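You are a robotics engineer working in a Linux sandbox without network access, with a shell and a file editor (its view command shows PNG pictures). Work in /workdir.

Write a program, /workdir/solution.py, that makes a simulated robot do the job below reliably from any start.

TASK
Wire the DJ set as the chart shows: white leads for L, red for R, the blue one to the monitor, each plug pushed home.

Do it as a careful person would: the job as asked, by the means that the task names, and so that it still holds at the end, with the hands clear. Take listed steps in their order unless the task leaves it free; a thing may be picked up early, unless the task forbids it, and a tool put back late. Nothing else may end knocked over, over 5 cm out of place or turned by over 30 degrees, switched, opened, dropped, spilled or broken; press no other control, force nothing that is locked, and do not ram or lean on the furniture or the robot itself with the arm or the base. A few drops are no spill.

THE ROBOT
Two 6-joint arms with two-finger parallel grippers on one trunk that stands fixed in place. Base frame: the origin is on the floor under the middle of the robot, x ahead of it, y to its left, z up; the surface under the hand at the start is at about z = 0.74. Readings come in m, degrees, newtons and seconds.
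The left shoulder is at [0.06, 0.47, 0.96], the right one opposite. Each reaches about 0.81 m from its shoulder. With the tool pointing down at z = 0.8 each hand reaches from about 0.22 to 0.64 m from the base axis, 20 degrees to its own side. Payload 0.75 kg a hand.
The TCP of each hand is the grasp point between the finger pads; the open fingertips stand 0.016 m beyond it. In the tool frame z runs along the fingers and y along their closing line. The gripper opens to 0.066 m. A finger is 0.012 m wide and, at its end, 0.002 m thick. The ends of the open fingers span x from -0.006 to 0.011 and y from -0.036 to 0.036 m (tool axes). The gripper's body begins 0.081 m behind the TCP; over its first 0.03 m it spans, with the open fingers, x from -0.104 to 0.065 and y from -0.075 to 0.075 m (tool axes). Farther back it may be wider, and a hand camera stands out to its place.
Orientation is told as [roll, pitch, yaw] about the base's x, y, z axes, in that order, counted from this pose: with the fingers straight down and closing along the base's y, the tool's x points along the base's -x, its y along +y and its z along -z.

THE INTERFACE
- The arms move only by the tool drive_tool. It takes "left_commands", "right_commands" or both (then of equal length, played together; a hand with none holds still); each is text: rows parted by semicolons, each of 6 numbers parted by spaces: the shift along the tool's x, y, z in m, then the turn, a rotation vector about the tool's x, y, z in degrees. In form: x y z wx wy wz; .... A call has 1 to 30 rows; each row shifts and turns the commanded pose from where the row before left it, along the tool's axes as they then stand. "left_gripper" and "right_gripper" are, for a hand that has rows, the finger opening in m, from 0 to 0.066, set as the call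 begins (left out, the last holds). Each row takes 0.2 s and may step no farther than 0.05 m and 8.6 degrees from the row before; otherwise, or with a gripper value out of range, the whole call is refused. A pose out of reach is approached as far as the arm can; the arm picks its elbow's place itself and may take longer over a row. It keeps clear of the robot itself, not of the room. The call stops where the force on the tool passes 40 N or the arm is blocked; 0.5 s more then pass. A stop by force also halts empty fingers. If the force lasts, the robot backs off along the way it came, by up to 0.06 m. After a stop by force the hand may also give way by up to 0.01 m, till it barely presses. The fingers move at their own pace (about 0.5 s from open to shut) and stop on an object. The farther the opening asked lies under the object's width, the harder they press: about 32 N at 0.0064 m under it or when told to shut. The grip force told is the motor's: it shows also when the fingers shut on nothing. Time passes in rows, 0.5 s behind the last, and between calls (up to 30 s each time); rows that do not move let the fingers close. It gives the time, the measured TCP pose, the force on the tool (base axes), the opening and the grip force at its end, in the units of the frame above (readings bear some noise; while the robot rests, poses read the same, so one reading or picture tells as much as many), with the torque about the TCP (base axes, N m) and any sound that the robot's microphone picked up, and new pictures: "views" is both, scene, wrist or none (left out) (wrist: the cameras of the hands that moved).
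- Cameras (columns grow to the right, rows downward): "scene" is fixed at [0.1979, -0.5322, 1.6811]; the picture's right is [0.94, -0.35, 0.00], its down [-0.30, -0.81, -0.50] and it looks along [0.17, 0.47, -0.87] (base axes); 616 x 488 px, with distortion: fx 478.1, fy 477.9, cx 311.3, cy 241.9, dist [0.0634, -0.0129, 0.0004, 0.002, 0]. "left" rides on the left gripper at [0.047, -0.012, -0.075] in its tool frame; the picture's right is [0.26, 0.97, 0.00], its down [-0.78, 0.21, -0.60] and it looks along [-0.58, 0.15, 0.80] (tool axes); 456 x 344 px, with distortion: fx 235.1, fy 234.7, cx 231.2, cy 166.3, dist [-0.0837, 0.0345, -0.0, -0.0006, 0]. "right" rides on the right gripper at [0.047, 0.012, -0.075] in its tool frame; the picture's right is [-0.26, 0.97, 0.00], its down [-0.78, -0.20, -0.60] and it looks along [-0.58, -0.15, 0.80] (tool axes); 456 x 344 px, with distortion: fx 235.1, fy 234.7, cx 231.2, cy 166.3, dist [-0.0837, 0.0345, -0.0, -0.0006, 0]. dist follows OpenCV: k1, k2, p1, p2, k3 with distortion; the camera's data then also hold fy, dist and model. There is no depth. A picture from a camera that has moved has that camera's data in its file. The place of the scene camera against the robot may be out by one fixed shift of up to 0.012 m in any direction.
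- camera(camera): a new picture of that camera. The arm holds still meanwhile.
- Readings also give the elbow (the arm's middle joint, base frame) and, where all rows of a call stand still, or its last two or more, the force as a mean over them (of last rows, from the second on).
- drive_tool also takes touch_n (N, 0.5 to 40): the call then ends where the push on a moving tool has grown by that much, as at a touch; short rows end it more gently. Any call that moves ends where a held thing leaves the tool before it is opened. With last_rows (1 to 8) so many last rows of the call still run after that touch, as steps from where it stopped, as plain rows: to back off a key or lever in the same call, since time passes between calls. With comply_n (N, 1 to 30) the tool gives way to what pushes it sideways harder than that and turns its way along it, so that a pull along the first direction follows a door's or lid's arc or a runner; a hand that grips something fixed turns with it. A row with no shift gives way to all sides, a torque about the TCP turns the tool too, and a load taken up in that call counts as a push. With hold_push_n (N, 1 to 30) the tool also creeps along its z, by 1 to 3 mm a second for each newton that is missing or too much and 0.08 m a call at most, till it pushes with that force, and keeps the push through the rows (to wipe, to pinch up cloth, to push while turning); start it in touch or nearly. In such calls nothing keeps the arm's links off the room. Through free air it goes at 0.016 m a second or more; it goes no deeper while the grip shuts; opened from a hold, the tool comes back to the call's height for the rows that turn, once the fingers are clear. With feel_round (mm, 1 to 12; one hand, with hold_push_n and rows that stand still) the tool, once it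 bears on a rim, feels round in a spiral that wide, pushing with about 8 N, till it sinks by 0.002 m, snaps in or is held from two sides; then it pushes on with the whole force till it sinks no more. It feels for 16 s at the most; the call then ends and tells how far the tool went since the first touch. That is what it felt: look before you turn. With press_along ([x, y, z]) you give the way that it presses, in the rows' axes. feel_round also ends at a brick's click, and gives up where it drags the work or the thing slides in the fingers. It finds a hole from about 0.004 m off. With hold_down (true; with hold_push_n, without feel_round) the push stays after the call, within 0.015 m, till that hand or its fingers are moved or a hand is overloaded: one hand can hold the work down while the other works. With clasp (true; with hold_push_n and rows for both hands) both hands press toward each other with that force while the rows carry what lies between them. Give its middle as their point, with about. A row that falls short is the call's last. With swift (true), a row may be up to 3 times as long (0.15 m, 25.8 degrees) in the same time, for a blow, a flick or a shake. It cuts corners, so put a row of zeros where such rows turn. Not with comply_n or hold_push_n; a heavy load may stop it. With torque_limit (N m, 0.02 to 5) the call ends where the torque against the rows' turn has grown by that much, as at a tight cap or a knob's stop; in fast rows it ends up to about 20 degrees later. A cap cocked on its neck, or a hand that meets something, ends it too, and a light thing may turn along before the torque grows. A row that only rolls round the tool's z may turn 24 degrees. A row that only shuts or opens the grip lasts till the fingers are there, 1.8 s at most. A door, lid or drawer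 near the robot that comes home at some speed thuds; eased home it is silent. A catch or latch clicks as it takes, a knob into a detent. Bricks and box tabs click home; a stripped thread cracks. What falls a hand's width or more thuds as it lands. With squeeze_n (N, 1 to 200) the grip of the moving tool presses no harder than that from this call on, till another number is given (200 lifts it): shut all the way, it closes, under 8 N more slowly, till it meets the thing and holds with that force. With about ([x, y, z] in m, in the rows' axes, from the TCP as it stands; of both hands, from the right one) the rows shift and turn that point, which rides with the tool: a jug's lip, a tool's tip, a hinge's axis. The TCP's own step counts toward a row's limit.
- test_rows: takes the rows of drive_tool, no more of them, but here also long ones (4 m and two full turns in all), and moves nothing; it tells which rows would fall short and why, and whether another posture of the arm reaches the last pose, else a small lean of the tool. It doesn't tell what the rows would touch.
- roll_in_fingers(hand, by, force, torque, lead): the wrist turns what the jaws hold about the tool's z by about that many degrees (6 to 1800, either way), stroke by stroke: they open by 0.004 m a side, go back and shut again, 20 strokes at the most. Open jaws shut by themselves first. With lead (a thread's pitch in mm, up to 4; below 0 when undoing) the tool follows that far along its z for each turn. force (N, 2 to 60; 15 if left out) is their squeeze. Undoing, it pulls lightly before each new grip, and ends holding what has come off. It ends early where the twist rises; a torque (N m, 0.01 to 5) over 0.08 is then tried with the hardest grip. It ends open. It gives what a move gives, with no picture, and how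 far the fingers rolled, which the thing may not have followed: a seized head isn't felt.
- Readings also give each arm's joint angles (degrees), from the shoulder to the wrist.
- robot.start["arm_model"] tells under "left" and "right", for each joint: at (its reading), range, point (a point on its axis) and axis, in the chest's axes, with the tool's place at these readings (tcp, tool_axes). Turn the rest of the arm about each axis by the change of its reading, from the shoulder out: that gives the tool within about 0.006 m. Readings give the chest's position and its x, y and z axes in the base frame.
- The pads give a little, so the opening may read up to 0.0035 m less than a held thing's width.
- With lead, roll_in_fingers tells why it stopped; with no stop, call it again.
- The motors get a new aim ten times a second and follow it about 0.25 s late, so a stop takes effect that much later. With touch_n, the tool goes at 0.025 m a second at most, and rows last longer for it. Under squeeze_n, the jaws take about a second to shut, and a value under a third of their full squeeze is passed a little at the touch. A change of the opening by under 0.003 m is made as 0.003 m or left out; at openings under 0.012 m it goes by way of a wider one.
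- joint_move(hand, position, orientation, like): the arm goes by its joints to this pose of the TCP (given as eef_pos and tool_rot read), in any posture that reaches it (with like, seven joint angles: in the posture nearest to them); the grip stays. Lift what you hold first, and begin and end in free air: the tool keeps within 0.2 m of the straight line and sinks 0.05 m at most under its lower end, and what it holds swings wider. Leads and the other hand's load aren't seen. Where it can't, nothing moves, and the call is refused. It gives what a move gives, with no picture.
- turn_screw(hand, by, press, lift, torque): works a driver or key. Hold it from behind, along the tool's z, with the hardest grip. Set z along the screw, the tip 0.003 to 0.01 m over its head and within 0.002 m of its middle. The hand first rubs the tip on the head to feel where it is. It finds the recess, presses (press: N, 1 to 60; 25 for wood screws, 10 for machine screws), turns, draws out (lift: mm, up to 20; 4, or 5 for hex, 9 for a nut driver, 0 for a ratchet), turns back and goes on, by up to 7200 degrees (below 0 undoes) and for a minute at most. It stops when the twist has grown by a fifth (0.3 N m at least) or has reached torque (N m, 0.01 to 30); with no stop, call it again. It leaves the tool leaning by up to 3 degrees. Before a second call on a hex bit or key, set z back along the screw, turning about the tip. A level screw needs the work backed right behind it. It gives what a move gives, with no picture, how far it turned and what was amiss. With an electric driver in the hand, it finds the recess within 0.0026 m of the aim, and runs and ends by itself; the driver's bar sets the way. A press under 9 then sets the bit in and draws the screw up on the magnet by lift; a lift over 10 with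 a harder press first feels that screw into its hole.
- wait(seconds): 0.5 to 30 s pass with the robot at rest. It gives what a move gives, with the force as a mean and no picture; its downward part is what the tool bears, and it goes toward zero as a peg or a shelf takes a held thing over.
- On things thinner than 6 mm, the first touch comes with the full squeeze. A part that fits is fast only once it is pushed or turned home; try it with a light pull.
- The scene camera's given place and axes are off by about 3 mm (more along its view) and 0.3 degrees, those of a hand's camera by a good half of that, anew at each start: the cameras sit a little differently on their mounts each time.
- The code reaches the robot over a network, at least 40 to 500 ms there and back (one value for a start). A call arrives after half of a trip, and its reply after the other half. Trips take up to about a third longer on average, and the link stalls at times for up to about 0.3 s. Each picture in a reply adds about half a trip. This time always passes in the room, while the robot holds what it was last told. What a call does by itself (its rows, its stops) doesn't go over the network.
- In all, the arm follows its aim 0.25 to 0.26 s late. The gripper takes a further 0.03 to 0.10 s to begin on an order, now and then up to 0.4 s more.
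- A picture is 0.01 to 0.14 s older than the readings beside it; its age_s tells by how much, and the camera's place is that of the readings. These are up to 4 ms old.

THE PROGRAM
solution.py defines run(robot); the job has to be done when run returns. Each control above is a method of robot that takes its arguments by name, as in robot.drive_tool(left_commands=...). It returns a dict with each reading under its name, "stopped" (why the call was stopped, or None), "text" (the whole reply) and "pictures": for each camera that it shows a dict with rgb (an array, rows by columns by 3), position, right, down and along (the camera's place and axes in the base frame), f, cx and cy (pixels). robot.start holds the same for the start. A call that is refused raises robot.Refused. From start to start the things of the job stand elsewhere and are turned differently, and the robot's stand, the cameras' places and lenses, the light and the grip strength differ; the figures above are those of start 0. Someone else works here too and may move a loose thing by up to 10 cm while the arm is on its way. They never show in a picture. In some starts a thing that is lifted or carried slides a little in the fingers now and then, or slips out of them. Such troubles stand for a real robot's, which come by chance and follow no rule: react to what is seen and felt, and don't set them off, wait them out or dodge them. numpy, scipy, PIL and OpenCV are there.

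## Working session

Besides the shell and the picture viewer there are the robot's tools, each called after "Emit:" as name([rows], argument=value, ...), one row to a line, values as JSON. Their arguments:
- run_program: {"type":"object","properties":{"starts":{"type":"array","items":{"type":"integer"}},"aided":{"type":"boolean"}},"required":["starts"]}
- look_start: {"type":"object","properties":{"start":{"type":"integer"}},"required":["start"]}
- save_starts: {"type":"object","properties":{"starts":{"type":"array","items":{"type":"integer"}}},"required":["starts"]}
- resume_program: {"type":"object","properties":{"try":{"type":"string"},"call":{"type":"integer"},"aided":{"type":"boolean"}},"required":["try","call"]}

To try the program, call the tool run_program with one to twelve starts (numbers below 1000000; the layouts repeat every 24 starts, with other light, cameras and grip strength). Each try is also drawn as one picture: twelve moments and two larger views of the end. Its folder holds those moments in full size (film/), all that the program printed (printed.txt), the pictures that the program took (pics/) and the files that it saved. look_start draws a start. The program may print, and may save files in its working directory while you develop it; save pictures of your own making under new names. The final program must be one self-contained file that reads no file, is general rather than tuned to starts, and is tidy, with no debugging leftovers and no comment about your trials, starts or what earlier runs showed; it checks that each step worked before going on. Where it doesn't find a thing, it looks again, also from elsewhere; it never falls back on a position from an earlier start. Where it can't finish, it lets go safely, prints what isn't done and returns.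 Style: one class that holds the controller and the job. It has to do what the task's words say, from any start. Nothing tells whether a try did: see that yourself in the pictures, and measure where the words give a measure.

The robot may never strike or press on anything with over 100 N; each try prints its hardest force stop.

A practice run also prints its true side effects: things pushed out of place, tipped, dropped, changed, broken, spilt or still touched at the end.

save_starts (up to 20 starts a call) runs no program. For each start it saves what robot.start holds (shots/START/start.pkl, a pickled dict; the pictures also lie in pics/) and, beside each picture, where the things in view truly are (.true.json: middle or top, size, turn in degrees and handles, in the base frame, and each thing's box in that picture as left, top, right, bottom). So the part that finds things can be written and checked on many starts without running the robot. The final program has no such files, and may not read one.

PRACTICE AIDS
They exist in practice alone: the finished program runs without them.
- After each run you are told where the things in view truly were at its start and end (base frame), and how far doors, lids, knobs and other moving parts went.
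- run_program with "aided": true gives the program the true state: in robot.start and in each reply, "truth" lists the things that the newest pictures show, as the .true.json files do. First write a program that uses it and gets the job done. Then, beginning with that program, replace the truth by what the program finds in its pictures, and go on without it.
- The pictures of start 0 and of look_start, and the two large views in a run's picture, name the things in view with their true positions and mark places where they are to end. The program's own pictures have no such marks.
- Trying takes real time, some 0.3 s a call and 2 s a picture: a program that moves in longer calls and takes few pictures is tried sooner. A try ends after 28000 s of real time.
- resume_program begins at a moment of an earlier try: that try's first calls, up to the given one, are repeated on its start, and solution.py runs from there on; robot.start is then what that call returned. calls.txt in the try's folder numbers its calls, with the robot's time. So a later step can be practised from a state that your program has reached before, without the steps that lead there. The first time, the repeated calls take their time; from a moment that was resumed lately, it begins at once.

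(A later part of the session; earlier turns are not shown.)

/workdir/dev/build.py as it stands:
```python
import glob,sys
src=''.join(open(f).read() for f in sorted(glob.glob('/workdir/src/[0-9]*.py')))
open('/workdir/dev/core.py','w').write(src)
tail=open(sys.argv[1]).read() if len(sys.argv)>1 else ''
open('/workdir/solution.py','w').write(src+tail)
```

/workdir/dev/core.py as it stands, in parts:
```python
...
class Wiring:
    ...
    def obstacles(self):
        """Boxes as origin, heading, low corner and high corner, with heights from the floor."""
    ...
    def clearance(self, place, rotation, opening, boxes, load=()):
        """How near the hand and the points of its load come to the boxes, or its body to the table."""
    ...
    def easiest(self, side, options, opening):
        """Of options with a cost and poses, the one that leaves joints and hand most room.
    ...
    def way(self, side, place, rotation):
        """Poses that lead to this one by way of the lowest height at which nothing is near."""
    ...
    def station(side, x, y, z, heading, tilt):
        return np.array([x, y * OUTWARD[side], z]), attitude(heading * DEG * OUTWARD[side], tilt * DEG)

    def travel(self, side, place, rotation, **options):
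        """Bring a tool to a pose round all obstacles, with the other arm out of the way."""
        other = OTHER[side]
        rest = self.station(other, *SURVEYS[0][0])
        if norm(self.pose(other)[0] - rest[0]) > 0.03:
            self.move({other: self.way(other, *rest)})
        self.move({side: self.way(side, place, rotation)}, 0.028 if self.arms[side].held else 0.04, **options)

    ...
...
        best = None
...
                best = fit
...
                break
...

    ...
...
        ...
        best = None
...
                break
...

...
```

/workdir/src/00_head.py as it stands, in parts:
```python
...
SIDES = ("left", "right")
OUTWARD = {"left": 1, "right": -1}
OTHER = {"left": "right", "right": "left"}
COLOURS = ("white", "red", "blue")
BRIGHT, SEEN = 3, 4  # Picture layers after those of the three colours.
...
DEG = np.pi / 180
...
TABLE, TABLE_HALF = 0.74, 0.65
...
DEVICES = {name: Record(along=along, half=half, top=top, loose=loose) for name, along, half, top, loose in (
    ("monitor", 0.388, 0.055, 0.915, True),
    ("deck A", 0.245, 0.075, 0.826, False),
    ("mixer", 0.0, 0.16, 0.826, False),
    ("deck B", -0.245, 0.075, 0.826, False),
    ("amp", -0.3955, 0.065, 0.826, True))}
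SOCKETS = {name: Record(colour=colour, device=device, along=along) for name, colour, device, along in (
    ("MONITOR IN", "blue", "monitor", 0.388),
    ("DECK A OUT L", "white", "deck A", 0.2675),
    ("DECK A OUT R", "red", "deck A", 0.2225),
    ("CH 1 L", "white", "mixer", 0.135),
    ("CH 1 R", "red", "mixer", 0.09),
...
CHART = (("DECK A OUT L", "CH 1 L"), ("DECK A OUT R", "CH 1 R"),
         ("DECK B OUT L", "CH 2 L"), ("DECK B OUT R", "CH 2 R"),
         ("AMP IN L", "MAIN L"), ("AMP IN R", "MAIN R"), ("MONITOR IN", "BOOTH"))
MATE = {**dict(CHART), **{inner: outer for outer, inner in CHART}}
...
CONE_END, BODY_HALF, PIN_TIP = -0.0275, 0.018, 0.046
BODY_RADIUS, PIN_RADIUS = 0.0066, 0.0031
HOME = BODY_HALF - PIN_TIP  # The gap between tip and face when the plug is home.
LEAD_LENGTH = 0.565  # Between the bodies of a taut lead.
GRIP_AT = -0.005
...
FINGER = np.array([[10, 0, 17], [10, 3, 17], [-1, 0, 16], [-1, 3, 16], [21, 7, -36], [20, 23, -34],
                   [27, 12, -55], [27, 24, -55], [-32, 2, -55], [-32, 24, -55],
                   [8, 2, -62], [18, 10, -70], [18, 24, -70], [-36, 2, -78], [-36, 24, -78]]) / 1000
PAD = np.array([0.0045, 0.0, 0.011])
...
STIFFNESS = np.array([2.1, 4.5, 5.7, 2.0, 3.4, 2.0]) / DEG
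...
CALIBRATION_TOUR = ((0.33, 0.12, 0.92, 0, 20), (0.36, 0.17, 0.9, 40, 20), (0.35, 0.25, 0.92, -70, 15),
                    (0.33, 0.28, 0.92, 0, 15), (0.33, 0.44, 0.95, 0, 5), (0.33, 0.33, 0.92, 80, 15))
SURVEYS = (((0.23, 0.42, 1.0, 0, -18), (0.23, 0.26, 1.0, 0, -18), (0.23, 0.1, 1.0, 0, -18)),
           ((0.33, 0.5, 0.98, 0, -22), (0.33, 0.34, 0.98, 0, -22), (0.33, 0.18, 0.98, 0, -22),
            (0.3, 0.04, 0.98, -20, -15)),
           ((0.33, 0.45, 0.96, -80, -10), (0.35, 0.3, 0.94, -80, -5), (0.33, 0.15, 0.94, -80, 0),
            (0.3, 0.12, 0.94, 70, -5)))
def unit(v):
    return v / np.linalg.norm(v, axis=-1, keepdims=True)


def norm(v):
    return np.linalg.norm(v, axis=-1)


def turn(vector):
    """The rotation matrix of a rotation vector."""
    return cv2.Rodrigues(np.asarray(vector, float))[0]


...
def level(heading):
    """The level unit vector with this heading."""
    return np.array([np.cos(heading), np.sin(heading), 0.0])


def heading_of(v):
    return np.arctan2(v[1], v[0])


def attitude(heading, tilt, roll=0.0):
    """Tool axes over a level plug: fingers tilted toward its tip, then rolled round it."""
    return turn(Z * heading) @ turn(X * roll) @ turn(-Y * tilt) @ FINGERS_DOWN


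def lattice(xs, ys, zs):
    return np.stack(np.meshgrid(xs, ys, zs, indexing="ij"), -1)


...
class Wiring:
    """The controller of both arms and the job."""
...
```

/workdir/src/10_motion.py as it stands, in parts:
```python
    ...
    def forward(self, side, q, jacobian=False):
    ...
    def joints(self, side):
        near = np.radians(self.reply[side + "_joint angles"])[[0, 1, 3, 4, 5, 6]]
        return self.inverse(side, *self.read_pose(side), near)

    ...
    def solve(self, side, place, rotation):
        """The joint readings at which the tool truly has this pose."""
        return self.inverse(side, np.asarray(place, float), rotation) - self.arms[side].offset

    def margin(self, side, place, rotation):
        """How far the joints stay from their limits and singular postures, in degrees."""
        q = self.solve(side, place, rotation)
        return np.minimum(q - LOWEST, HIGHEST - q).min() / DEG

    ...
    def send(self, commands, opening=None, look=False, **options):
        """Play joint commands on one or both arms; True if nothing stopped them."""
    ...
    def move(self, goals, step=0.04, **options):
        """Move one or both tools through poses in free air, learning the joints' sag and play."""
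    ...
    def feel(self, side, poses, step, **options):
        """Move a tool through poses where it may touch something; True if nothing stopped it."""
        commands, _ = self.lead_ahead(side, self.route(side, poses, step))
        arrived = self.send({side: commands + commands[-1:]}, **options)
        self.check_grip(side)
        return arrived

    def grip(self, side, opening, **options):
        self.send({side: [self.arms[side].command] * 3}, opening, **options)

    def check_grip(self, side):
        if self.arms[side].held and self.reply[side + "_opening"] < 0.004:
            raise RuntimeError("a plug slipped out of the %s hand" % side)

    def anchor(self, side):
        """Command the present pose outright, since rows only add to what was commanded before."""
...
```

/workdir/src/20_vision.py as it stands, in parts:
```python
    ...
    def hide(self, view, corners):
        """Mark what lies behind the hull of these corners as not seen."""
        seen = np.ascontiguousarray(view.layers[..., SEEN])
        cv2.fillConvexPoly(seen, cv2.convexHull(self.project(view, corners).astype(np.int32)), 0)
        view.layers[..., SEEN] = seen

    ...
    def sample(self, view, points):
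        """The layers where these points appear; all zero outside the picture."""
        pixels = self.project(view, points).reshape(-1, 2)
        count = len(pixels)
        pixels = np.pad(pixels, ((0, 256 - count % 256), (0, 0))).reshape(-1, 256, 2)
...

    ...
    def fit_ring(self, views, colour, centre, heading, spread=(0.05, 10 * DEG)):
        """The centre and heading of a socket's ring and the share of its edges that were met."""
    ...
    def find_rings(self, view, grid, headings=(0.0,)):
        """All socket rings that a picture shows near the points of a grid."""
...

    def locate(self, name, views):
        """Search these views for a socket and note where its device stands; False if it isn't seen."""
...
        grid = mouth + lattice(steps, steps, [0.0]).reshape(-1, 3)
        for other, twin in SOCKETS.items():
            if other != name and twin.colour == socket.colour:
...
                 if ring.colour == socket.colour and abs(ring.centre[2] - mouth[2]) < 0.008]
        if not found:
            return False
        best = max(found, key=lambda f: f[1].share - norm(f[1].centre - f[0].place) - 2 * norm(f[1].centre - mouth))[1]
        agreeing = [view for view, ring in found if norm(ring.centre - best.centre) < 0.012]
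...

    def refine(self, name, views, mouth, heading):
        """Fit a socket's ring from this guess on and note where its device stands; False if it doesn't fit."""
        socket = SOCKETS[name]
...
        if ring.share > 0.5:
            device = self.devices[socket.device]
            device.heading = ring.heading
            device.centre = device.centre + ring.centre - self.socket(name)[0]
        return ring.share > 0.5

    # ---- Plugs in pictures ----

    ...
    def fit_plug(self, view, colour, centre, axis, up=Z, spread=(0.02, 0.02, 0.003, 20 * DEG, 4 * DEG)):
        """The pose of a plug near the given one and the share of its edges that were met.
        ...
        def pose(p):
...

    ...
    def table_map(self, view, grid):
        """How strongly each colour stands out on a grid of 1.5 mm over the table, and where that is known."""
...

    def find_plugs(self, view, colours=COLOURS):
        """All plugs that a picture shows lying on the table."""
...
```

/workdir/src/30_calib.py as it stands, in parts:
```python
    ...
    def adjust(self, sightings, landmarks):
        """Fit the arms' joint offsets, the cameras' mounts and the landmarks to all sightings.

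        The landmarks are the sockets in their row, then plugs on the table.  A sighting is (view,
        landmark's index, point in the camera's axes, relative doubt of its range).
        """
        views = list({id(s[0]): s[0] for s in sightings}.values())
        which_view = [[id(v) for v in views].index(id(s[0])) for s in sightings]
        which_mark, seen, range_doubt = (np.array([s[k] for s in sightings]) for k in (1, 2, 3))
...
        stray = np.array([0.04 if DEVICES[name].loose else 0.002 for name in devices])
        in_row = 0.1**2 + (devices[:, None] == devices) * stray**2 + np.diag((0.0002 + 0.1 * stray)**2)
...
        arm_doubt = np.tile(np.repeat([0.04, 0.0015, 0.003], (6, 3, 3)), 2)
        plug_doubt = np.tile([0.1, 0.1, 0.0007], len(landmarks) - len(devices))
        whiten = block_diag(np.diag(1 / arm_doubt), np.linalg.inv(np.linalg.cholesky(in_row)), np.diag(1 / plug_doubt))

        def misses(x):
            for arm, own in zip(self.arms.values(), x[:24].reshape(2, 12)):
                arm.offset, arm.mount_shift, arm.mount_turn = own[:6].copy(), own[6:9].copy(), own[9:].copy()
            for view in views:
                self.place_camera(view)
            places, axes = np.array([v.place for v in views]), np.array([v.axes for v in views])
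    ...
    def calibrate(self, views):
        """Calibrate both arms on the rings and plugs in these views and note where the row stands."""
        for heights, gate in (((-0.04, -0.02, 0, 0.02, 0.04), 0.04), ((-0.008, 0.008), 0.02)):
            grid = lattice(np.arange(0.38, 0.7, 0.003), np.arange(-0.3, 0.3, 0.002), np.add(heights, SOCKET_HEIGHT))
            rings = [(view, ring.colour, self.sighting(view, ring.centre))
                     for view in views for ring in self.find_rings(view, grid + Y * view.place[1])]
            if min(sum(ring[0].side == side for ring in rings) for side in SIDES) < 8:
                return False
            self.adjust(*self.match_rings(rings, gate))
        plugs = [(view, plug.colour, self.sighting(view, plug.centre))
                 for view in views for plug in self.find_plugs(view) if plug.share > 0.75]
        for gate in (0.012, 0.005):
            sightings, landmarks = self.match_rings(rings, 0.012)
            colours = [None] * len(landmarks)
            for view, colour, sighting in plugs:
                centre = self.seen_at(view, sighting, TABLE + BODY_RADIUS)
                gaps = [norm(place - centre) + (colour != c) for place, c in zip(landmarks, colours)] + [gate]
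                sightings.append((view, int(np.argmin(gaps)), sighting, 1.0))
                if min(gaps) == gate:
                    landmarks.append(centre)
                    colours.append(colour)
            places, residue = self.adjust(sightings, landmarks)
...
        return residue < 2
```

```bash
cd /workdir; python3 - <<'E'
s=open('src/30_calib.py').read()
s=s.replace('''        in_row = (np.kron(in_row, np.diag([1, 1, 0])) + np.kron(np.outer(along, along) * DEG**2, np.outer(X, X))
                  + np.kron(0.002**2 + np.eye(len(along)) * 0.0003**2, np.outer(Z, Z)))
''','''        in_height = 0.002**2 + np.eye(len(devices)) * 0.0003**2
        in_row = np.kron(in_row, np.diag([1, 1, 0])) + np.kron(in_height, np.diag([0, 0, 1]))
''').replace('''        devices, along = (np.array([getattr(s, key) for s in SOCKETS.values()]) for key in ("device", "along"))
''','''        devices = np.array([socket.device for socket in SOCKETS.values()])
''').replace("len(landmarks) - len(along)","len(landmarks) - len(devices)")
s=s.replace('''        mouths = dict(zip(SOCKETS, places))
        heading = heading_of(mouths["CH 1 L"] - mouths["CH 2 R"]) - np.pi / 2
        for name, device in DEVICES.items():
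            own = [mouths[key] for key, socket in SOCKETS.items() if socket.device == name]
            self.devices[name] = Record(centre=np.mean(own, axis=0), heading=heading)
''','''        for name in DEVICES:
            own = [place for place, socket in zip(places, SOCKETS.values()) if socket.device == name]
            self.devices[name] = Record(centre=np.mean(own, axis=0), heading=0.0)
''')
open('src/30_calib.py','w').write(s)
s=open('src/20_vision.py').read()
i=s.index('    def locate'); j=s.index('    # ---- Plugs in pictures')
s=s[:i]+'''    def locate(self, name, views):
        """Search these views for a socket and note where its device stands; False if it isn't seen."""
        socket, mouth, steps = SOCKETS[name], self.socket(name)[0], np.arange(-0.12, 0.12, 0.002)
        grid = mouth + lattice(steps, steps, [0.0]).reshape(-1, 3)
        for other, twin in SOCKETS.items():
            if other != name and twin.colour == socket.colour:
                grid = grid[norm(grid - mouth) < 0.9 * norm(grid - self.socket(other)[0])]
        found = [(view, ring) for view in views for ring in self.find_rings(view, grid, np.arange(-3, 4) * 13 * DEG)
                 if ring.colour == socket.colour and abs(ring.centre[2] - mouth[2]) < 0.008]
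        if not found:
            return False
        best = max(found, key=lambda f: f[1].share - norm(f[1].centre - f[0].place) - 2 * norm(f[1].centre - mouth))[1]
        agreeing = [view for view, ring in found if norm(ring.centre - best.centre) < 0.012]
        return self.refine(name, agreeing, best.centre, best.heading)

    def refine(self, name, views, mouth, heading):
        """Fit a socket's ring from this guess on and note where its device stands; False if it doesn't fit."""
        socket = SOCKETS[name]
        ring = self.fit_ring(views, socket.colour, mouth, heading, (0.01, 3 * DEG))
        if ring.share > 0.5:
            device = self.devices[socket.device]
            device.heading = ring.heading
            device.centre = device.centre + ring.centre - self.socket(name)[0]
        return ring.share > 0.5

'''+s[j:]
open('src/20_vision.py','w').write(s)
E
cat > src/40_track.py <<'E'
    # ---- Keeping track of the plugs ----

    def tour(self, stations, sides=SIDES):
        """Views from these stations; the right hand starts from the last, so the hands stay apart."""
        views = []
        for pair in zip(stations, stations[::-1]):
            goals = {side: self.station(side, *station) for side, station in zip(SIDES, pair) if side in sides}
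            self.move({side: self.way(side, *goal) if self.devices else [goal] for side, goal in goals.items()},
                      look=True)
            views += [self.view(side) for side in goals]
        return views

    def loose_plugs(self, views, colours):
        """The plugs that these views show on the table, each from its best view."""
        taken = [self.socket(name)[0] - self.socket(name)[1] * BODY_HALF
                 for name in SOCKETS if self.state[name] != "empty"]
        taken += [self.in_hand(side)[0] for side in SIDES if self.arms[side].held]
        found = []
        for view in views:
            for plug in self.find_plugs(view, colours):
                sight = unit(plug.centre - view.place)
                plug.worth = plug.share + min(plug.likeness, 1.0) - 0.4 * norm(plug.centre - view.place)
                if plug.worth > 1.25 and all(norm(np.cross(centre - view.place, sight)) > 0.012 for centre in taken):
                    found.append(plug)
        plugs = []
        for plug in sorted(found, key=lambda p: -p.worth):
            if not any(p.colour == plug.colour and norm(p.centre - plug.centre) < 0.012 for p in plugs):
                plugs.append(plug)
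        return plugs

    def note(self, views, colours=COLOURS):
        """Match the plugs in these views to the known ones, so that each keeps its identity."""
        found, held = self.loose_plugs(views, colours), [arm.held.plug for arm in self.arms.values() if arm.held]
        known = [p for p in self.plugs if p.colour in colours and not any(p is h for h in held)]
        cost = np.full((len(known), len(found) + len(known)), 9.0)
        for row, plug in enumerate(known):
            in_view = plug.centre is not None and any(
                self.sample(view, plug.centre + np.outer([-0.03, 0, 0.03], plug.axis))[:, SEEN].min() > 0.99
                and unit(view.place - plug.centre)[2] > 0.6 for view in views)
            cost[row, len(found) + row] = 0.08 * in_view
            plug.seen &= not in_view
            for column, other in enumerate(found):
                gap = 0.1 if plug.centre is None else (norm(plug.centre - other.centre)
                                                       + 0.015 * norm(plug.axis - other.axis))
                if other.colour == plug.colour and self.within_lead(plug, other.centre, 0.04):
                    cost[row, column] = min(gap, 0.03 + 0.25 * gap) - 0.3 * (other.worth - 1.25)
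        for row, column in zip(*linear_sum_assignment(cost)):
            if column < len(found):
                known[row].centre, known[row].axis, known[row].seen = found[column].centre, found[column].axis, True

    def within_lead(self, plug, place, slack):
        """Whether a plug can lie at this place, given where its other end is plugged in."""
        if plug.socket is None:
            return True
        mouth, inward = self.socket(MATE[plug.socket])
        return norm(place - mouth + inward * BODY_HALF) < LEAD_LENGTH + slack

    def survey(self, thorough=False):
        """Look the table over, and again from elsewhere while a plug is missing that is needed next."""
        self.overview = []
        for stations in SURVEYS:
            self.overview += self.tour(stations)
            self.note(self.overview)
            if all(plug.seen for plug in self.plugs if thorough or plug.socket):
                break

E
cat > src/50_pick.py <<'E'
    # ---- Picking up and laying down ----

    def in_hand(self, side):
        """The middle and the axis of the held plug in the base frame."""
        held, (place, rotation) = self.arms[side].held, self.pose(side)
        return place + rotation @ held.centre, rotation @ held.axis

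    @staticmethod
    def grasp(plug, tilt, roll, along=GRIP_AT):
        """The pose in which the shut pads lie on a plug and the fingertips on the table."""
        rotation = attitude(heading_of(plug.axis), tilt, roll)
        rise = turn(level(heading_of(plug.axis)) * roll) @ Z
        tips = np.vstack([(FINGER[:4] + Y * BODY_RADIUS) * [1, sense, 1] for sense in (1, -1)])
        place = plug.centre + plug.axis * along - rotation @ PAD
        place = place + rise * (TABLE - place[2] - (tips @ rotation[2]).min()) / rise[2]
        return Record(place=place, rotation=rotation, rise=rise, tilt=tilt, roll=roll)

    def plan_grasp(self, side, plug, tilts, most_roll):
        """The easiest grasp; a roll makes it shallow."""
        options = [self.grasp(plug, tilt, roll * DEG)
                   for tilt in tilts for roll in range(-most_roll, most_roll + 1, 5)]
        for option in options:
            option.cost = abs(option.roll) / (70 * DEG)
            option.poses = [(option.place + option.rise * height, option.rotation) for height in (0, 0.03)]
        return self.easiest(side, options, 0.026)

    def free_spot(self, view, plug):
        """Where along a plug, and how wide, the fingers find least in their way; whether a cord lies ahead."""
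        steps = np.arange(-34, 35) * 0.0015
        local = lattice(steps, steps, [0.0])[:, :, 0]
        tints, _ = self.table_map(view, plug.centre - Z * 0.002 + local @ turn(Z * heading_of(plug.axis)).T)
        clutter = np.clip((tints.max(axis=2) - 0.08) / 0.12, 0, 1)
        along, aside = local[..., 0], np.abs(local[..., 1])

        def trouble(option):
            swept = (np.abs(along - option[0]) < 0.009) & (aside > 0.0095) & (aside < option[1] / 2 + 0.005)
            return clutter[swept].mean() + 4 * abs(option[0] - GRIP_AT) + 6 * (0.026 - option[1])

        spot, opening = min(itertools.product(np.arange(-0.011, 0.01, 0.002), (0.02, 0.026)), key=trouble)
        ahead = (along > spot) & (along < PIN_TIP + 0.003) & (aside > 0.0095) & (aside < 0.014)
        return spot, opening, clutter[ahead].mean() > 0.06

    def pick(self, side, plug, tilt, most_roll):
        """Take a plug off the table and measure it in the fingers."""
        grasp, expected = self.plan_grasp(side, plug, [tilt], most_roll), plug.centre
        self.travel(side, grasp.place + grasp.rise * 0.065, grasp.rotation, opening=0.04, look=True)
        view = self.view(side)
        self.note([view], [plug.colour])
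        grasp = self.plan_grasp(side, plug, [tilt], most_roll)
        if not plug.seen or norm(plug.centre - expected) > 0.04 or grasp.ease < -1.8:
            raise RuntimeError("a %s plug is not where it was" % plug.colour)
        spot, opening, covered = self.free_spot(view, plug)
        grasp = self.grasp(plug, tilt, grasp.roll, spot)
        self.move({side: [(grasp.place + grasp.rise * 0.024, grasp.rotation)]}, 0.015, opening=opening, look=True)
        near = self.fit_plug(self.view(side), plug.colour, plug.centre, plug.axis)
        if near.share > 0.6:
            plug.centre, plug.axis = near.centre, near.axis
        grasp = self.grasp(plug, tilt, grasp.roll, spot)
        poses, sink = [(grasp.place + grasp.rise * 0.016, grasp.rotation)], 0.002
        for _ in range(3):
            self.feel(side, poses + [(grasp.place - Z * sink, grasp.rotation)], 0.005)
            short = self.pose(side)[0][2] - grasp.place[2]
            if short < 0.0012 + 0.008 * abs(grasp.roll):
                break
            poses, sink = [], sink + 0.002
        self.grip(side, 0.0)
        if abs(self.reply[side + "_opening"] - 0.0126) > 0.0022:
            self.grip(side, opening)
            raise RuntimeError("the fingers did not shut on a %s plug alone" % plug.colour)
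        place, rotation = self.pose(side)
        self.arms[side].held = Record(plug=plug, centre=(plug.centre - place) @ rotation * [1, 0, 1],
                                      axis=unit(plug.axis @ rotation * [1, 0, 1]))
        back = level(heading_of(plug.axis)) * -0.05 * covered
        poses = [(place + back + grasp.rise * 0.004, rotation)] if covered else []
        self.move({side: poses + [(place + back + grasp.rise * 0.055, rotation)]}, 0.015, look=True)
        self.measure_held(self.view(side))

    def measure_held(self, view):
        """Measure the held plug, which may have slid, and hide it in the view."""
        held, (place, rotation) = self.arms[view.side].held, view.tool
        best = None
        for slide, pitch in itertools.product((0, -0.005, 0.005, -0.011, 0.011), (0, -10, 10)):
            axis = rotation @ turn(Y * pitch * DEG) @ held.axis
            fit = self.fit_plug(view, held.plug.colour, place + rotation @ held.centre + axis * slide, axis,
                                -rotation[:, 2], (0.005, 0.001, 0.001, 2 * DEG, 4 * DEG))
            if not best or fit.share > best.share + 0.08:
                best = fit
            if best.share > 0.7:
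                break
        if best.share > 0.45:
            held.centre, held.axis = (best.centre - place) @ rotation, best.axis @ rotation
        centre, axis = place + rotation @ held.centre, rotation @ held.axis
        spokes = np.array([rotation[:, 1], np.cross(axis, rotation[:, 1])])
        spokes = level(np.arange(8) * np.pi / 4)[:2].T @ spokes if False else np.vstack(
            [np.cos(a) * spokes[0] + np.sin(a) * spokes[1] for a in np.arange(8) * np.pi / 4])
        for ends, radius in (((CONE_END, BODY_HALF), BODY_RADIUS), ((BODY_HALF, PIN_TIP), PIN_RADIUS)):
            self.hide(view, np.vstack([centre + axis * end + spokes * (radius + 0.0008) for end in ends]))
        return best.share > 0.45

    @staticmethod
    def holding(held, centre, heading, roll):
        """The tool's pose that puts the held plug level at this place and heading."""
        swing = np.cross(held.axis, -X)
        rotation = attitude(heading, 0.0, roll) @ turn(swing * np.arccos(-held.axis[0]) / max(norm(swing), 1e-9))
        return centre - rotation @ held.centre, rotation

    def lay_down(self, side, name=None):
        """Lay the held plug on a free spot of the table, from which it can be taken to the named socket."""
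        held, (start, axis) = self.arms[side].held, self.in_hand(side)
        mixer = self.devices["mixer"].centre
        spots = []
        for x, y, degrees in itertools.product(np.arange(0.29, mixer[0] - 0.09, 0.03),
                                               np.arange(-0.45, 0.46, 0.04), range(-90, 91, 45)):
            spot = Record(centre=np.array([x, mixer[1] + y, TABLE + BODY_RADIUS]), axis=level(degrees * DEG))
            spot.cost = norm(spot.centre - start) + 0.06 * norm(spot.axis - axis)
            if self.within_lead(held.plug, spot.centre, -0.06):
                spots.append(spot)
        grid = lattice(np.arange(0.22, 0.6, 0.0015), mixer[1] + np.arange(-0.52, 0.52, 0.0015), [TABLE + 0.003])[:, :, 0]
        clutter = grid[np.max([self.table_map(view, grid)[0].max(axis=2) for view in self.overview], axis=0) > 0.15]
        for spot in spots:
            spot.cost += min((norm(clutter - spot.centre - spot.axis * 0.008) < 0.032).sum() / 300, 0.6)
        best = None
        for spot in sorted(spots, key=lambda s: s.cost):
            options = [Record(cost=abs(roll) / 60, poses=[self.holding(held, spot.centre, heading_of(spot.axis), roll * DEG)])
                       for roll in (0, -10, 10)]
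            option = self.easiest(side, options, 0.026)
            if option.ease > 0 and name:
                option.ease = min(self.plan(spot, name).ease, 0.6)
            if not best or option.ease - spot.cost > best.ease - best.spot.cost:
                best, best.spot = option, spot
            if best.ease - best.spot.cost >= (0.6 if name else 1.0) - spot.cost:
                break
        place, rotation = best.poses[0]
        self.travel(side, place + Z * 0.02, rotation)
        self.feel(side, [(place + Z * 0.001, rotation)], 0.005)
        held.plug.centre, held.plug.axis = best.spot.centre, best.spot.axis
        self.release(side)

    def release(self, side, **options):
        """Open the fingers and draw them up and off the plug."""
        self.arms[side].held = None
        self.grip(side, 0.026)
        place, rotation = self.pose(side)
        rise = unit(Z - rotation[:, 1] * rotation[2, 1])
        self.move({side: [(place + rise * 0.02, rotation), (place + rise * 0.05 - X * 0.01, rotation)]}, 0.012, **options)

E
python3 - <<'E'
s=open('/workdir/src/50_pick.py').read()
s=s.replace('''        spokes = np.array([rotation[:, 1], np.cross(axis, rotation[:, 1])])
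        spokes = level(np.arange(8) * np.pi / 4)[:2].T @ spokes if False else np.vstack(
            [np.cos(a) * spokes[0] + np.sin(a) * spokes[1] for a in np.arange(8) * np.pi / 4])
''','''        spokes = np.array([turn(axis * k * np.pi / 4) @ rotation[:, 1] for k in range(8)])
''').replace("                best, best.spot = option, spot\n","                option.spot, best = spot, option\n")
open('/workdir/src/50_pick.py','w').write(s)
E
cat > src/60_insert.py <<'E'
    # ---- Plugging in ----

    def at_socket(self, held, name, gap, roll):
        """The tool's pose that holds a plug on a socket's axis, with this gap between tip and face."""
        mouth, inward = self.socket(name)
        return self.holding(held, mouth - inward * (gap + PIN_TIP), heading_of(inward), roll)

    def plan_push(self, side, held, name):
        """The easiest roll for pushing a held plug home."""
        options = [Record(roll=roll * DEG, cost=abs(roll) / 160,
                          poses=[self.at_socket(held, name, gap, roll * DEG) for gap in (HOME, 0.025)])
                   for roll in range(-35, 36, 7)]
        state, self.state[name] = self.state[name], "empty"
        best = self.easiest(side, options, 0.02)
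        self.state[name] = state
        return best

    @staticmethod
    def usual_hold(tilt, along=GRIP_AT):
        """How a plug lies in fingers that have this tilt to it."""
        axis = np.array([-np.cos(tilt), 0.0, np.sin(tilt)])
        return Record(centre=PAD - axis * along, axis=axis)

    def tip_offset(self, side, name):
        """The gap between the held plug's tip and a socket's face, and the tip's miss of its axis."""
        (centre, axis), (mouth, inward) = self.in_hand(side), self.socket(name)
        offset = centre + axis * PIN_TIP - mouth
        return -offset @ inward, offset - inward * (offset @ inward)

    def line_up(self, side, name):
        """Bring the held plug's tip just before a socket, by sight; the roll that was chosen."""
        held = self.arms[side].held
        place, rotation = self.at_socket(held, name, 0.065, self.plan_push(side, held, name).roll)
        for shift in (0 * X, Y * 0.03 * OUTWARD[side] - X * 0.03, Z * 0.04 - X * 0.05):
            self.travel(side, place + Z * 0.035 + shift, rotation, look=True)
            views = [self.view(side)]
            self.measure_held(views[0])
            if self.locate(name, views):
                break
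        else:
            raise RuntimeError("the socket %s is not seen" % name)
        plan = self.plan_push(side, held, name)
        if plan.ease < -1.85:
            raise RuntimeError("this grip does not reach %s" % name)
        for gap in (0.026, 0.011):
            self.move({side: [self.at_socket(held, name, g, plan.roll) for g in (gap + 0.008, gap)]}, 0.008, look=True)
            views.append(self.view(side))
            self.measure_held(views[-1])
            mouth, inward = self.socket(name)
            if not self.refine(name, views, mouth, heading_of(inward)):
                raise RuntimeError("the socket %s was lost from sight" % name)
        for gaps in ([0.003], [0.009, 0.003], [0.009, 0.003]):
            self.move({side: [self.at_socket(held, name, gap, plan.roll) for gap in gaps]}, 0.003)
            if norm(self.tip_offset(side, name)[1]) < 0.001:
                break
        return plan.roll

    def enter(self, side, name, roll):
        """Put the pin into the hole before it, feeling for that if need be."""
        arm = self.arms[side]
        self.feel(side, [self.at_socket(arm.held, name, -0.009, roll)], 0.002, touch_n=9)
        if self.tip_offset(side, name)[0] > -0.004:
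            arm.command = self.joints(side)
            self.send({side: [arm.command] * 3}, hold_push_n=10, feel_round=4, press_along=arm.held.axis.tolist())
            self.check_grip(side)
            if self.tip_offset(side, name)[0] > -0.004:
                self.move({side: [self.at_socket(arm.held, name, 0.02, roll)]}, 0.005)
                return False
        return True

    def push(self, side, name, roll, force):
        """Push along a socket's axis: each joint is bent by just the share of the force that it bears."""
        arm, inward = self.arms[side], self.socket(name)[1]
        place, rotation = self.at_socket(arm.held, name, self.tip_offset(side, name)[0] - 0.003, roll)
        q, load = self.solve(side, place, rotation), force * (inward - 0.05 * Z)
        jacobian = self.forward(side, q + arm.offset, True)
        bend = jacobian.T @ np.r_[load, np.cross(rotation @ arm.held.centre, load)] / STIFFNESS
        sliding = np.clip(np.linalg.solve(jacobian, np.r_[inward, 0, 0, 0]) / 0.5, -1, 1)
        command = q + arm.sag + arm.play * sliding + bend
        self.send({side: list(np.linspace(arm.command, command, 4)[1:]) + [command] * 2})
        self.check_grip(side)

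    def push_home(self, side, name, roll):
        """Push the held plug ever harder until it snaps; follow it if its device gives way."""
        self.snapped, force, looked = False, 5.0, HOME
        for _ in range(30):
            before = self.tip_offset(side, name)[0]
            self.push(side, name, roll, force)
            gap = self.tip_offset(side, name)[0]
            if self.snapped or self.reply["stopped"] or force > 33:
                break
            if gap < looked - 0.003:
                self.reply = {**self.reply, "pictures": self.robot.camera(camera=side)["pictures"]}
                view, (mouth, inward) = self.view(side), self.socket(name)
                self.measure_held(view)
                self.refine(name, [view], mouth + inward * (HOME + 0.006 - gap), heading_of(inward))
                looked = min(HOME, self.tip_offset(side, name)[0])
            if before - gap < 0.002:
                force += 5
        arm = self.arms[side]
        self.send({side: list(np.linspace(arm.command, self.joints(side) + arm.sag, 3)[1:])})

    def inspect(self, name, view):
        """The gap of the plug that a view shows in a socket, or None."""
        (mouth, inward), colour = self.socket(name), SOCKETS[name].colour
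        fits = [self.fit_plug(view, colour, mouth - inward * (gap + PIN_TIP), inward, Z,
                              (0.005, 0.002, 0.001, 3 * DEG, 2 * DEG)) for gap in HOME + np.arange(4) * 0.006]
        best = max(fits, key=lambda fit: fit.share)
        return (mouth - best.centre) @ inward - PIN_TIP if best.share > 0.4 else None

    def finish(self, side, name, roll):
        """Push a plug home, let go of it and note how it sits."""
        self.push_home(side, name, roll)
        (centre, _), inward = self.in_hand(side), self.socket(name)[1]
        if self.snapped:
            self.devices[SOCKETS[name].device].centre += inward * ((centre - self.socket(name)[0]) @ inward + BODY_HALF)
        self.state[name] = "home" if self.snapped else "in"
        self.release(side, look=True)
        self.inspect(name, self.view(side))

    def plug_in(self, side, name):
        for _ in range(3):
            roll = self.line_up(side, name)
            if self.enter(side, name, roll):
                return self.finish(side, name, roll)
        raise RuntimeError("the pin did not go into %s" % name)

E
cat > src/70_job.py <<'E'
    # ---- The job ----

    def prepare(self):
        """Calibrate the arms and find the devices and the plugs."""
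        for side in SIDES:
            self.anchor(side)
        views = self.tour(CALIBRATION_TOUR) + self.tour(SURVEYS[0])
        for stations in SURVEYS[1:]:
            if self.calibrate(views) and all([self.locate(outer, views) for outer, _ in CHART[::2]]):
                break
            views += self.tour(stations)
        else:
            if not self.calibrate(views):
                raise RuntimeError("the row of devices was not found")
        self.overview = views[2 * len(CALIBRATION_TOUR):]
        self.note(views)

    def plan(self, plug, name, sides=SIDES):
        """The arm and tilt with which a plug is most easily both taken and pushed home."""
        plans = []
        for side, degrees in itertools.product(sides, (12, 18, 24, 30, 36)):
            grasp = self.plan_grasp(side, plug, [degrees * DEG], 20)
            if grasp.ease > 0:
                grasp.ease = min(grasp.ease, self.plan_push(side, self.usual_hold(grasp.tilt), name).ease)
                grasp.ease *= 1 - abs(degrees - 22) / 80 if grasp.ease > 0 else 1
            plans.append(grasp)
        return max(plans, key=lambda plan: plan.ease)

    def rivals(self, plug):
        """The plugs that may be at the other end of a loose lead."""
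        return [p for p in self.plugs if p.colour == plug.colour and p is not plug and p.socket is None]

    def choose(self):
        """The next plug, its socket and the plan: open leads first, then from the devices outward."""
        tasks, middle = [], self.devices["mixer"].centre[1]
        for plug in self.plugs:
            if plug.seen and plug.socket:
                tasks.append((1.0, plug, plug.socket, SIDES))
            elif plug.seen:
                end = np.sign(plug.centre[1] - middle)
                sides = SIDES if len(self.rivals(plug)) == 1 else [s for s in SIDES if OUTWARD[s] == end]
                for outer, inner in CHART:
                    if SOCKETS[outer].colour == plug.colour and self.state[outer] == self.state[inner] == "empty":
                        long, facing = abs(SOCKETS[outer].along) > 0.3, SOCKETS[outer].along * end > 0
                        worth = plug.centre[0] + 0.1 * (middle - plug.centre[1]) * -end - 0.3 * long
                        if facing or long:
                            tasks.append((worth - 0.05 * (not facing), plug, outer if facing else inner, sides))
        best = None
        for worth, plug, name, sides in sorted(tasks, key=lambda task: -task[0]):
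            if best and worth + 0.1 < best.worth:
                break
            plan = self.plan(plug, name, sides)
            plan.plug, plan.name = plug, name
            plan.worth = worth + (0.1 * plan.ease if plan.ease > 0 else -0.1) - 0.12 * plug.failures
            if not best or plan.worth > best.worth:
                best = plan
        return best

    def relay(self, plug, name):
        """Bring a plug that can't go straight to its socket to a better place on the table."""
        tilts = np.array([0, 10, 20, 30, 40]) * DEG
        grasp = max((self.plan_grasp(side, plug, tilts, 35) for side in SIDES), key=lambda g: g.ease)
        if grasp.ease < -1.9:
            raise RuntimeError("a %s plug is out of reach" % plug.colour)
        self.pick(grasp.side, plug, grasp.tilt, 35)
        self.lay_down(grasp.side, name)

    def other_end(self, side, plug):
        """Draw the held plug's lead along the table and return the plug that follows."""
        rivals, mixer = self.rivals(plug), self.devices["mixer"].centre
        if len(rivals) == 1:
            return rivals[0]
        before = [p.centre for p in rivals]
        x = np.clip(self.in_hand(side)[0][0], 0.3, mixer[0] - 0.13)
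        for height, stations in ((0.81, SURVEYS[0][1:]), (0.95, SURVEYS[1][1:])):
            end = np.array([x, mixer[1] + OUTWARD[side] * 0.53, height])
            options = [Record(cost=abs(degrees - 75) / 200 + abs(roll) / 200,
                              poses=[self.holding(self.arms[side].held, end, degrees * DEG * OUTWARD[side], roll * DEG)])
                       for degrees in (30, 45, 60, 75) for roll in (-20, 0, 20)]
            self.travel(side, *self.easiest(side, options, 0.014).poses[0])
            self.note(self.tour(stations, [OTHER[side]]), [plug.colour])
            self.check_grip(side)
            drawn = [p for p, was in zip(rivals, before) if p.seen and (was is None or norm(p.centre - was) > 0.03)
                     and -0.07 < norm(p.centre - self.in_hand(side)[0]) - LEAD_LENGTH < 0.03]
            if len(drawn) == 1:
                return drawn[0]
        raise RuntimeError("the other end of a %s lead was not made out" % plug.colour)

    def connect(self, plan):
        """Take a plug to its socket and mark its lead's other plug for the matching one."""
        plug, side = plan.plug, plan.side
        if plan.ease < 0:
            return self.relay(plug, plan.name)
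        self.pick(side, plug, plan.tilt, 20)
        partner = None if plug.socket else self.other_end(side, plug)
        self.plug_in(side, plan.name)
        self.plugs = [p for p in self.plugs if p is not plug]
        if partner:
            partner.socket = MATE[plan.name]

    def let_go(self):
        """Lay down whatever is held, or note where it fell."""
        for side, arm in self.arms.items():
            if arm.held and self.reply[side + "_opening"] > 0.004:
                self.lay_down(side)
            elif arm.held:
                centre, axis = self.in_hand(side)
                plug, arm.held = arm.held.plug, None
                plug.centre, plug.axis, plug.seen = np.r_[centre[:2], TABLE + BODY_RADIUS], axis, False

    def wire(self):
        """Do the job and print what isn't done."""
        self.prepare()
        for _ in range(32):
            plan = self.choose()
            try:
                if plan:
                    self.connect(plan)
            except RuntimeError as setback:
                print("Setback:", setback)
                plan.plug.failures += 1
                self.let_go()
            if not self.plugs:
                break
            self.survey(thorough=not plan)
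        self.move({side: self.way(side, *self.station(side, *SURVEYS[0][0])) for side in SIDES})
        undone = [name for name in SOCKETS if self.state[name] != "home"]
        print("Not done: " + ", ".join(undone) if undone else "All plugs are home.")


def run(robot):
    Wiring(robot).wire()
E
cd dev; python3 build.py; cat > t10.py <<'E'
from dbg import *
def load(s):
    L=pickle.load(open(f'../runs/011_start{s}/log.pkl','rb')); w=Wiring(Record(start=L[0])); c=pickle.load(open(f'cal{s}.pkl','rb'))
    for h in SIDES: a=w.arms[h]; a.offset,a.mount_shift,a.mount_turn=c[h]
    w.devices=c['devices']; V=[]
    for r in L:
        w.reply=r; V+=[w.view(h) for h in SIDES]
    return w,L,V
if __name__=='__main__':
  import sys
  for s in sys.argv[1:]:
    w,L,V=load(s)
    if s==sys.argv[1]:
        print(len(w.hand_shape),len(w.finger_shape))
        for T in (CALIBRATION_TOUR,)+SURVEYS: print([(round(w.margin('left',*w.station('left',*t))),round(w.clearance(*w.station('left',*t),.066,w.obstacles())*1000)) for t in T])
    t=time.time(); F=w.loose_plugs(V,COLOURS); w.note(V); print(s,'found',len(F),'seen',sum(p.seen for p in w.plugs),'t %.1f'%(time.time()-t),'worth',[round(f.worth,2) for f in F][11:])
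    t=time.time(); p=w.choose(); print('   choose',p.name,p.side,p.plug.centre,round(p.ease,2),round(p.tilt/DEG),round(p.roll/DEG),'%.1f s'%(time.time()-t))
    out=[]
    for n in SOCKETS:
        b=max(((w.plan_push(h,w.usual_hold(t*DEG),n),t) for h in SIDES for t in (12,18,24,30,36)),key=lambda x:x[0].ease)
        out.append(f'{b[0].side[0]}{b[0].ease:.2f}/{b[1]}/{b[0].roll/DEG:.0f}')
    print('   push',*out); out=[]
    for p in sorted([p for p in w.plugs if p.seen],key=lambda p:p.centre[0]):
        b=max((w.plan_grasp(h,p,np.array([12,18,24,30,36])*DEG,20) for h in SIDES),key=lambda x:x.ease)
        out.append(f'{p.colour[0]}{p.centre[0]:.2f}:{b.side[0]}{b.ease:.2f}/{b.tilt/DEG:.0f}/{b.roll/DEG:.0f}')
    print('   pick',*out)
E
export OMP_NUM_THREADS=1; (python3 t7.py 12 23 11 16 2 > /tmp/a.txt 2>&1 & python3 t7.py 3 8 6 18 19 > /tmp/b.txt 2>&1; wait); grep -h "plug err" /tmp/a.txt /tmp/b.txt | cut -c1-260; (python3 t10.py 12 23 11 16 2 > /tmp/a.txt 2>&1 & python3 t10.py 3 8 6 18 19 > /tmp/b.txt 2>&1; wait); cat /tmp/a.txt /tmp/b.txt
```

```text
   [np.True_, np.True_] 0.7 [483.  22. 782.] monitor [-48.  10.   1.] 13.6 deck A [-10.   6.  -0.] 0.0 mixer [0. 0. 0.] 0.0 deck B [2. 1. 0.] 0.0 amp [3. 1. 1.] 0.4 plug err [ 7.2  1.2 -0.5] sd [3.2 1.6 0.4] 11
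   [np.True_, np.True_] 0.4 [577. 167. 783.] monitor [-27.  -9.  -0.] 36.6 deck A [ 1. -0.  0.] 0.0 mixer [0. 0. 0.] 0.0 deck B [-1. -2. -0.] 0.0 amp [-26.  -3.   1.] -7.4 plug err [ 2.4 -3.1 -0.7] sd [1.6 0.9 1.1] 11
   [np.True_, np.True_] 0.5 [524. -34. 783.] monitor [-52.   5.  -0.] -0.2 deck A [ 2. -0. -0.] 0.0 mixer [0. 0. 0.] 0.0 deck B [-1. -1. -0.] 0.0 amp [-3. -0.  0.] -0.7 plug err [-0.5 -2.4 -0.4] sd [2.6 1.  0.1] 12
   [np.True_, np.True_] 0.5 [536. -28. 785.] monitor [-39.   6.   0.] 1.4 deck A [0. 0. 0.] 0.0 mixer [0. 0. 0.] 0.0 deck B [ 1. -0.  0.] 0.0 amp [2. 0. 1.] 0.7 plug err [11.   2.2 -0.4] sd [0.5 0.7 0.4] 6
   [np.True_, np.True_] 0.5 [522. -28. 783.] monitor [-6.  4.  0.] -0.3 deck A [-1.  0.  0.] 0.0 mixer [0. 0. 0.] 0.0 deck B [ 1. -0.  0.] 0.0 amp [0. 0. 1.] 0.0 plug err [-3.9  1.9 -0.6] sd [0.9 0.5 0.6] 11
   [np.True_, np.True_] 0.5 [526.  70. 783.] monitor [-0.  2. -1.] -0.0 deck A [0. 0. 0.] 0.0 mixer [0. 0. 0.] 0.0 deck B [ 0. -0. -0.] 0.0 amp [-33.  -7.  -0.] -6.8 plug err [ 0.6 -0.2 -0.4] sd [0.5 0.3 0.1] 10
   [np.True_, np.True_] 0.5 [531. -27. 784.] monitor [-2.  3.  0.] 0.0 deck A [-1.  0.  0.] 0.0 mixer [0. 0. 0.] 0.0 deck B [ 2. -0.  0.] 0.0 amp [-22.  -1.   0.] -5.6 plug err [ 6.4  2.3 -0.4] sd [2.2 0.8 0.2] 10
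   [np.True_, np.True_] 0.5 [522.  67. 783.] monitor [ 3.  2. -0.] -1.1 deck A [1. 0. 0.] 0.0 mixer [0. 0. 0.] 0.0 deck B [-2. -1. -0.] 0.0 amp [-4. -1.  1.] -0.8 plug err [-2.9 -2.6 -0.9] sd [2.5 0.6 1.7] 10
   [np.True_, np.True_] 0.4 [581. 119. 784.] monitor [0. 2. 2.] 0.5 deck A [1. 0. 0.] 0.0 mixer [0. 0. 0.] 0.0 deck B [-1. -0.  0.] 0.0 amp [-0.  0. -0.] 0.3 plug err [ 6.1 -0.7 -0.3] sd [0.8 0.5 0.2] 10
   [np.True_, np.True_] 0.4 [527.  70. 783.] monitor [-8.  7. -2.] 10.8 deck A [ 0.  0. -0.] 0.0 mixer [0. 0. 0.] 0.0 deck B [ 0. -0.  0.] 0.0 amp [0. 0. 1.] 0.1 plug err [ 2.5 -0.1 -0.9] sd [0.7 0.7 1.4] 10
902 263
[(46, 30), (50, 30), (39, 30), (39, 30), (41, 30), (46, 30)]
[(31, 30), (36, 30), (33, 30)]
[(31, 30), (32, 30), (29, 30), (15, 30)]
[(47, 30), (55, 30), (54, 30), (47, 30)]
12 found 15 seen 14 t 18.0 worth [np.float64(1.76), np.float64(1.73), np.float64(1.71), np.float64(1.25)]
   choose DECK B OUT L right [ 0.43 -0.4   0.75] 0.77 24 15 0.2 s
   push l0.80/36/7 l0.96/36/7 l0.96/24/7 l1.00/24/0 l1.00/24/0 l1.00/24/0 l1.00/24/0 r1.00/24/0 r1.00/24/0 r1.00/24/0 r1.00/24/0 r1.00/24/0 r0.96/24/-7 r0.91/24/-14
   pick r0.20:l-2.30/24/20 w0.21:r0.32/12/-20 w0.21:l0.46/12/20 b0.22:r0.71/12/-20 b0.25:l0.79/12/15 r0.27:r0.86/12/-10 r0.31:r1.00/12/0 r0.31:l1.00/12/0 r0.37:l1.00/12/0 r0.38:r1.00/12/0 w0.40:l0.93/12/-5 w0.41:l0.86/12/-10 w0.43:r0.86/12/10 w0.43:r0.86/12/10
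23 found 14 seen 14 t 20.3 worth [np.float64(1.8), np.float64(1.78), np.float64(1.76)]
   choose DECK A OUT L left [0.55 0.31 0.75] 0.71 18 -15 0.1 s
   push l0.95/36/0 l0.91/24/14 l0.91/24/14 l1.00/24/0 l1.00/24/0 l1.00/24/0 l1.00/24/0 l1.00/24/0 l1.00/36/0 l0.90/36/-14 r0.96/30/7 r1.00/24/0 r1.00/24/0 r1.00/24/0
   pick r0.26:r0.86/12/-10 r0.28:l1.00/12/0 w0.31:l1.00/30/0 w0.33:l1.00/12/0 b0.36:l1.00/12/0 b0.36:r1.00/12/0 r0.40:l1.00/12/0 r0.41:r1.00/12/0 w0.42:r1.00/12/0 r0.44:l1.00/12/0 r0.47:l0.91/36/5 w0.50:l1.00/12/0 w0.51:r0.79/12/15 w0.55:l0.75/18/-15
11 found 17 seen 14 t 19.1 worth [np.float64(1.82), np.float64(1.8), np.float64(1.7), np.float64(1.41), np.float64(1.32), np.float64(1.26)]
   choose DECK A OUT R left [0.49 0.2  0.75] 0.7 24 -20 0.3 s
   push l0.79/36/7 l0.91/24/14 l1.00/24/0 l1.00/24/0 l1.00/24/0 l0.96/36/-7 r1.00/30/0 r1.00/24/0 r1.00/24/0 r1.00/24/0 r0.96/24/-7 r0.96/24/-7 r0.87/24/-21 r0.87/24/-21
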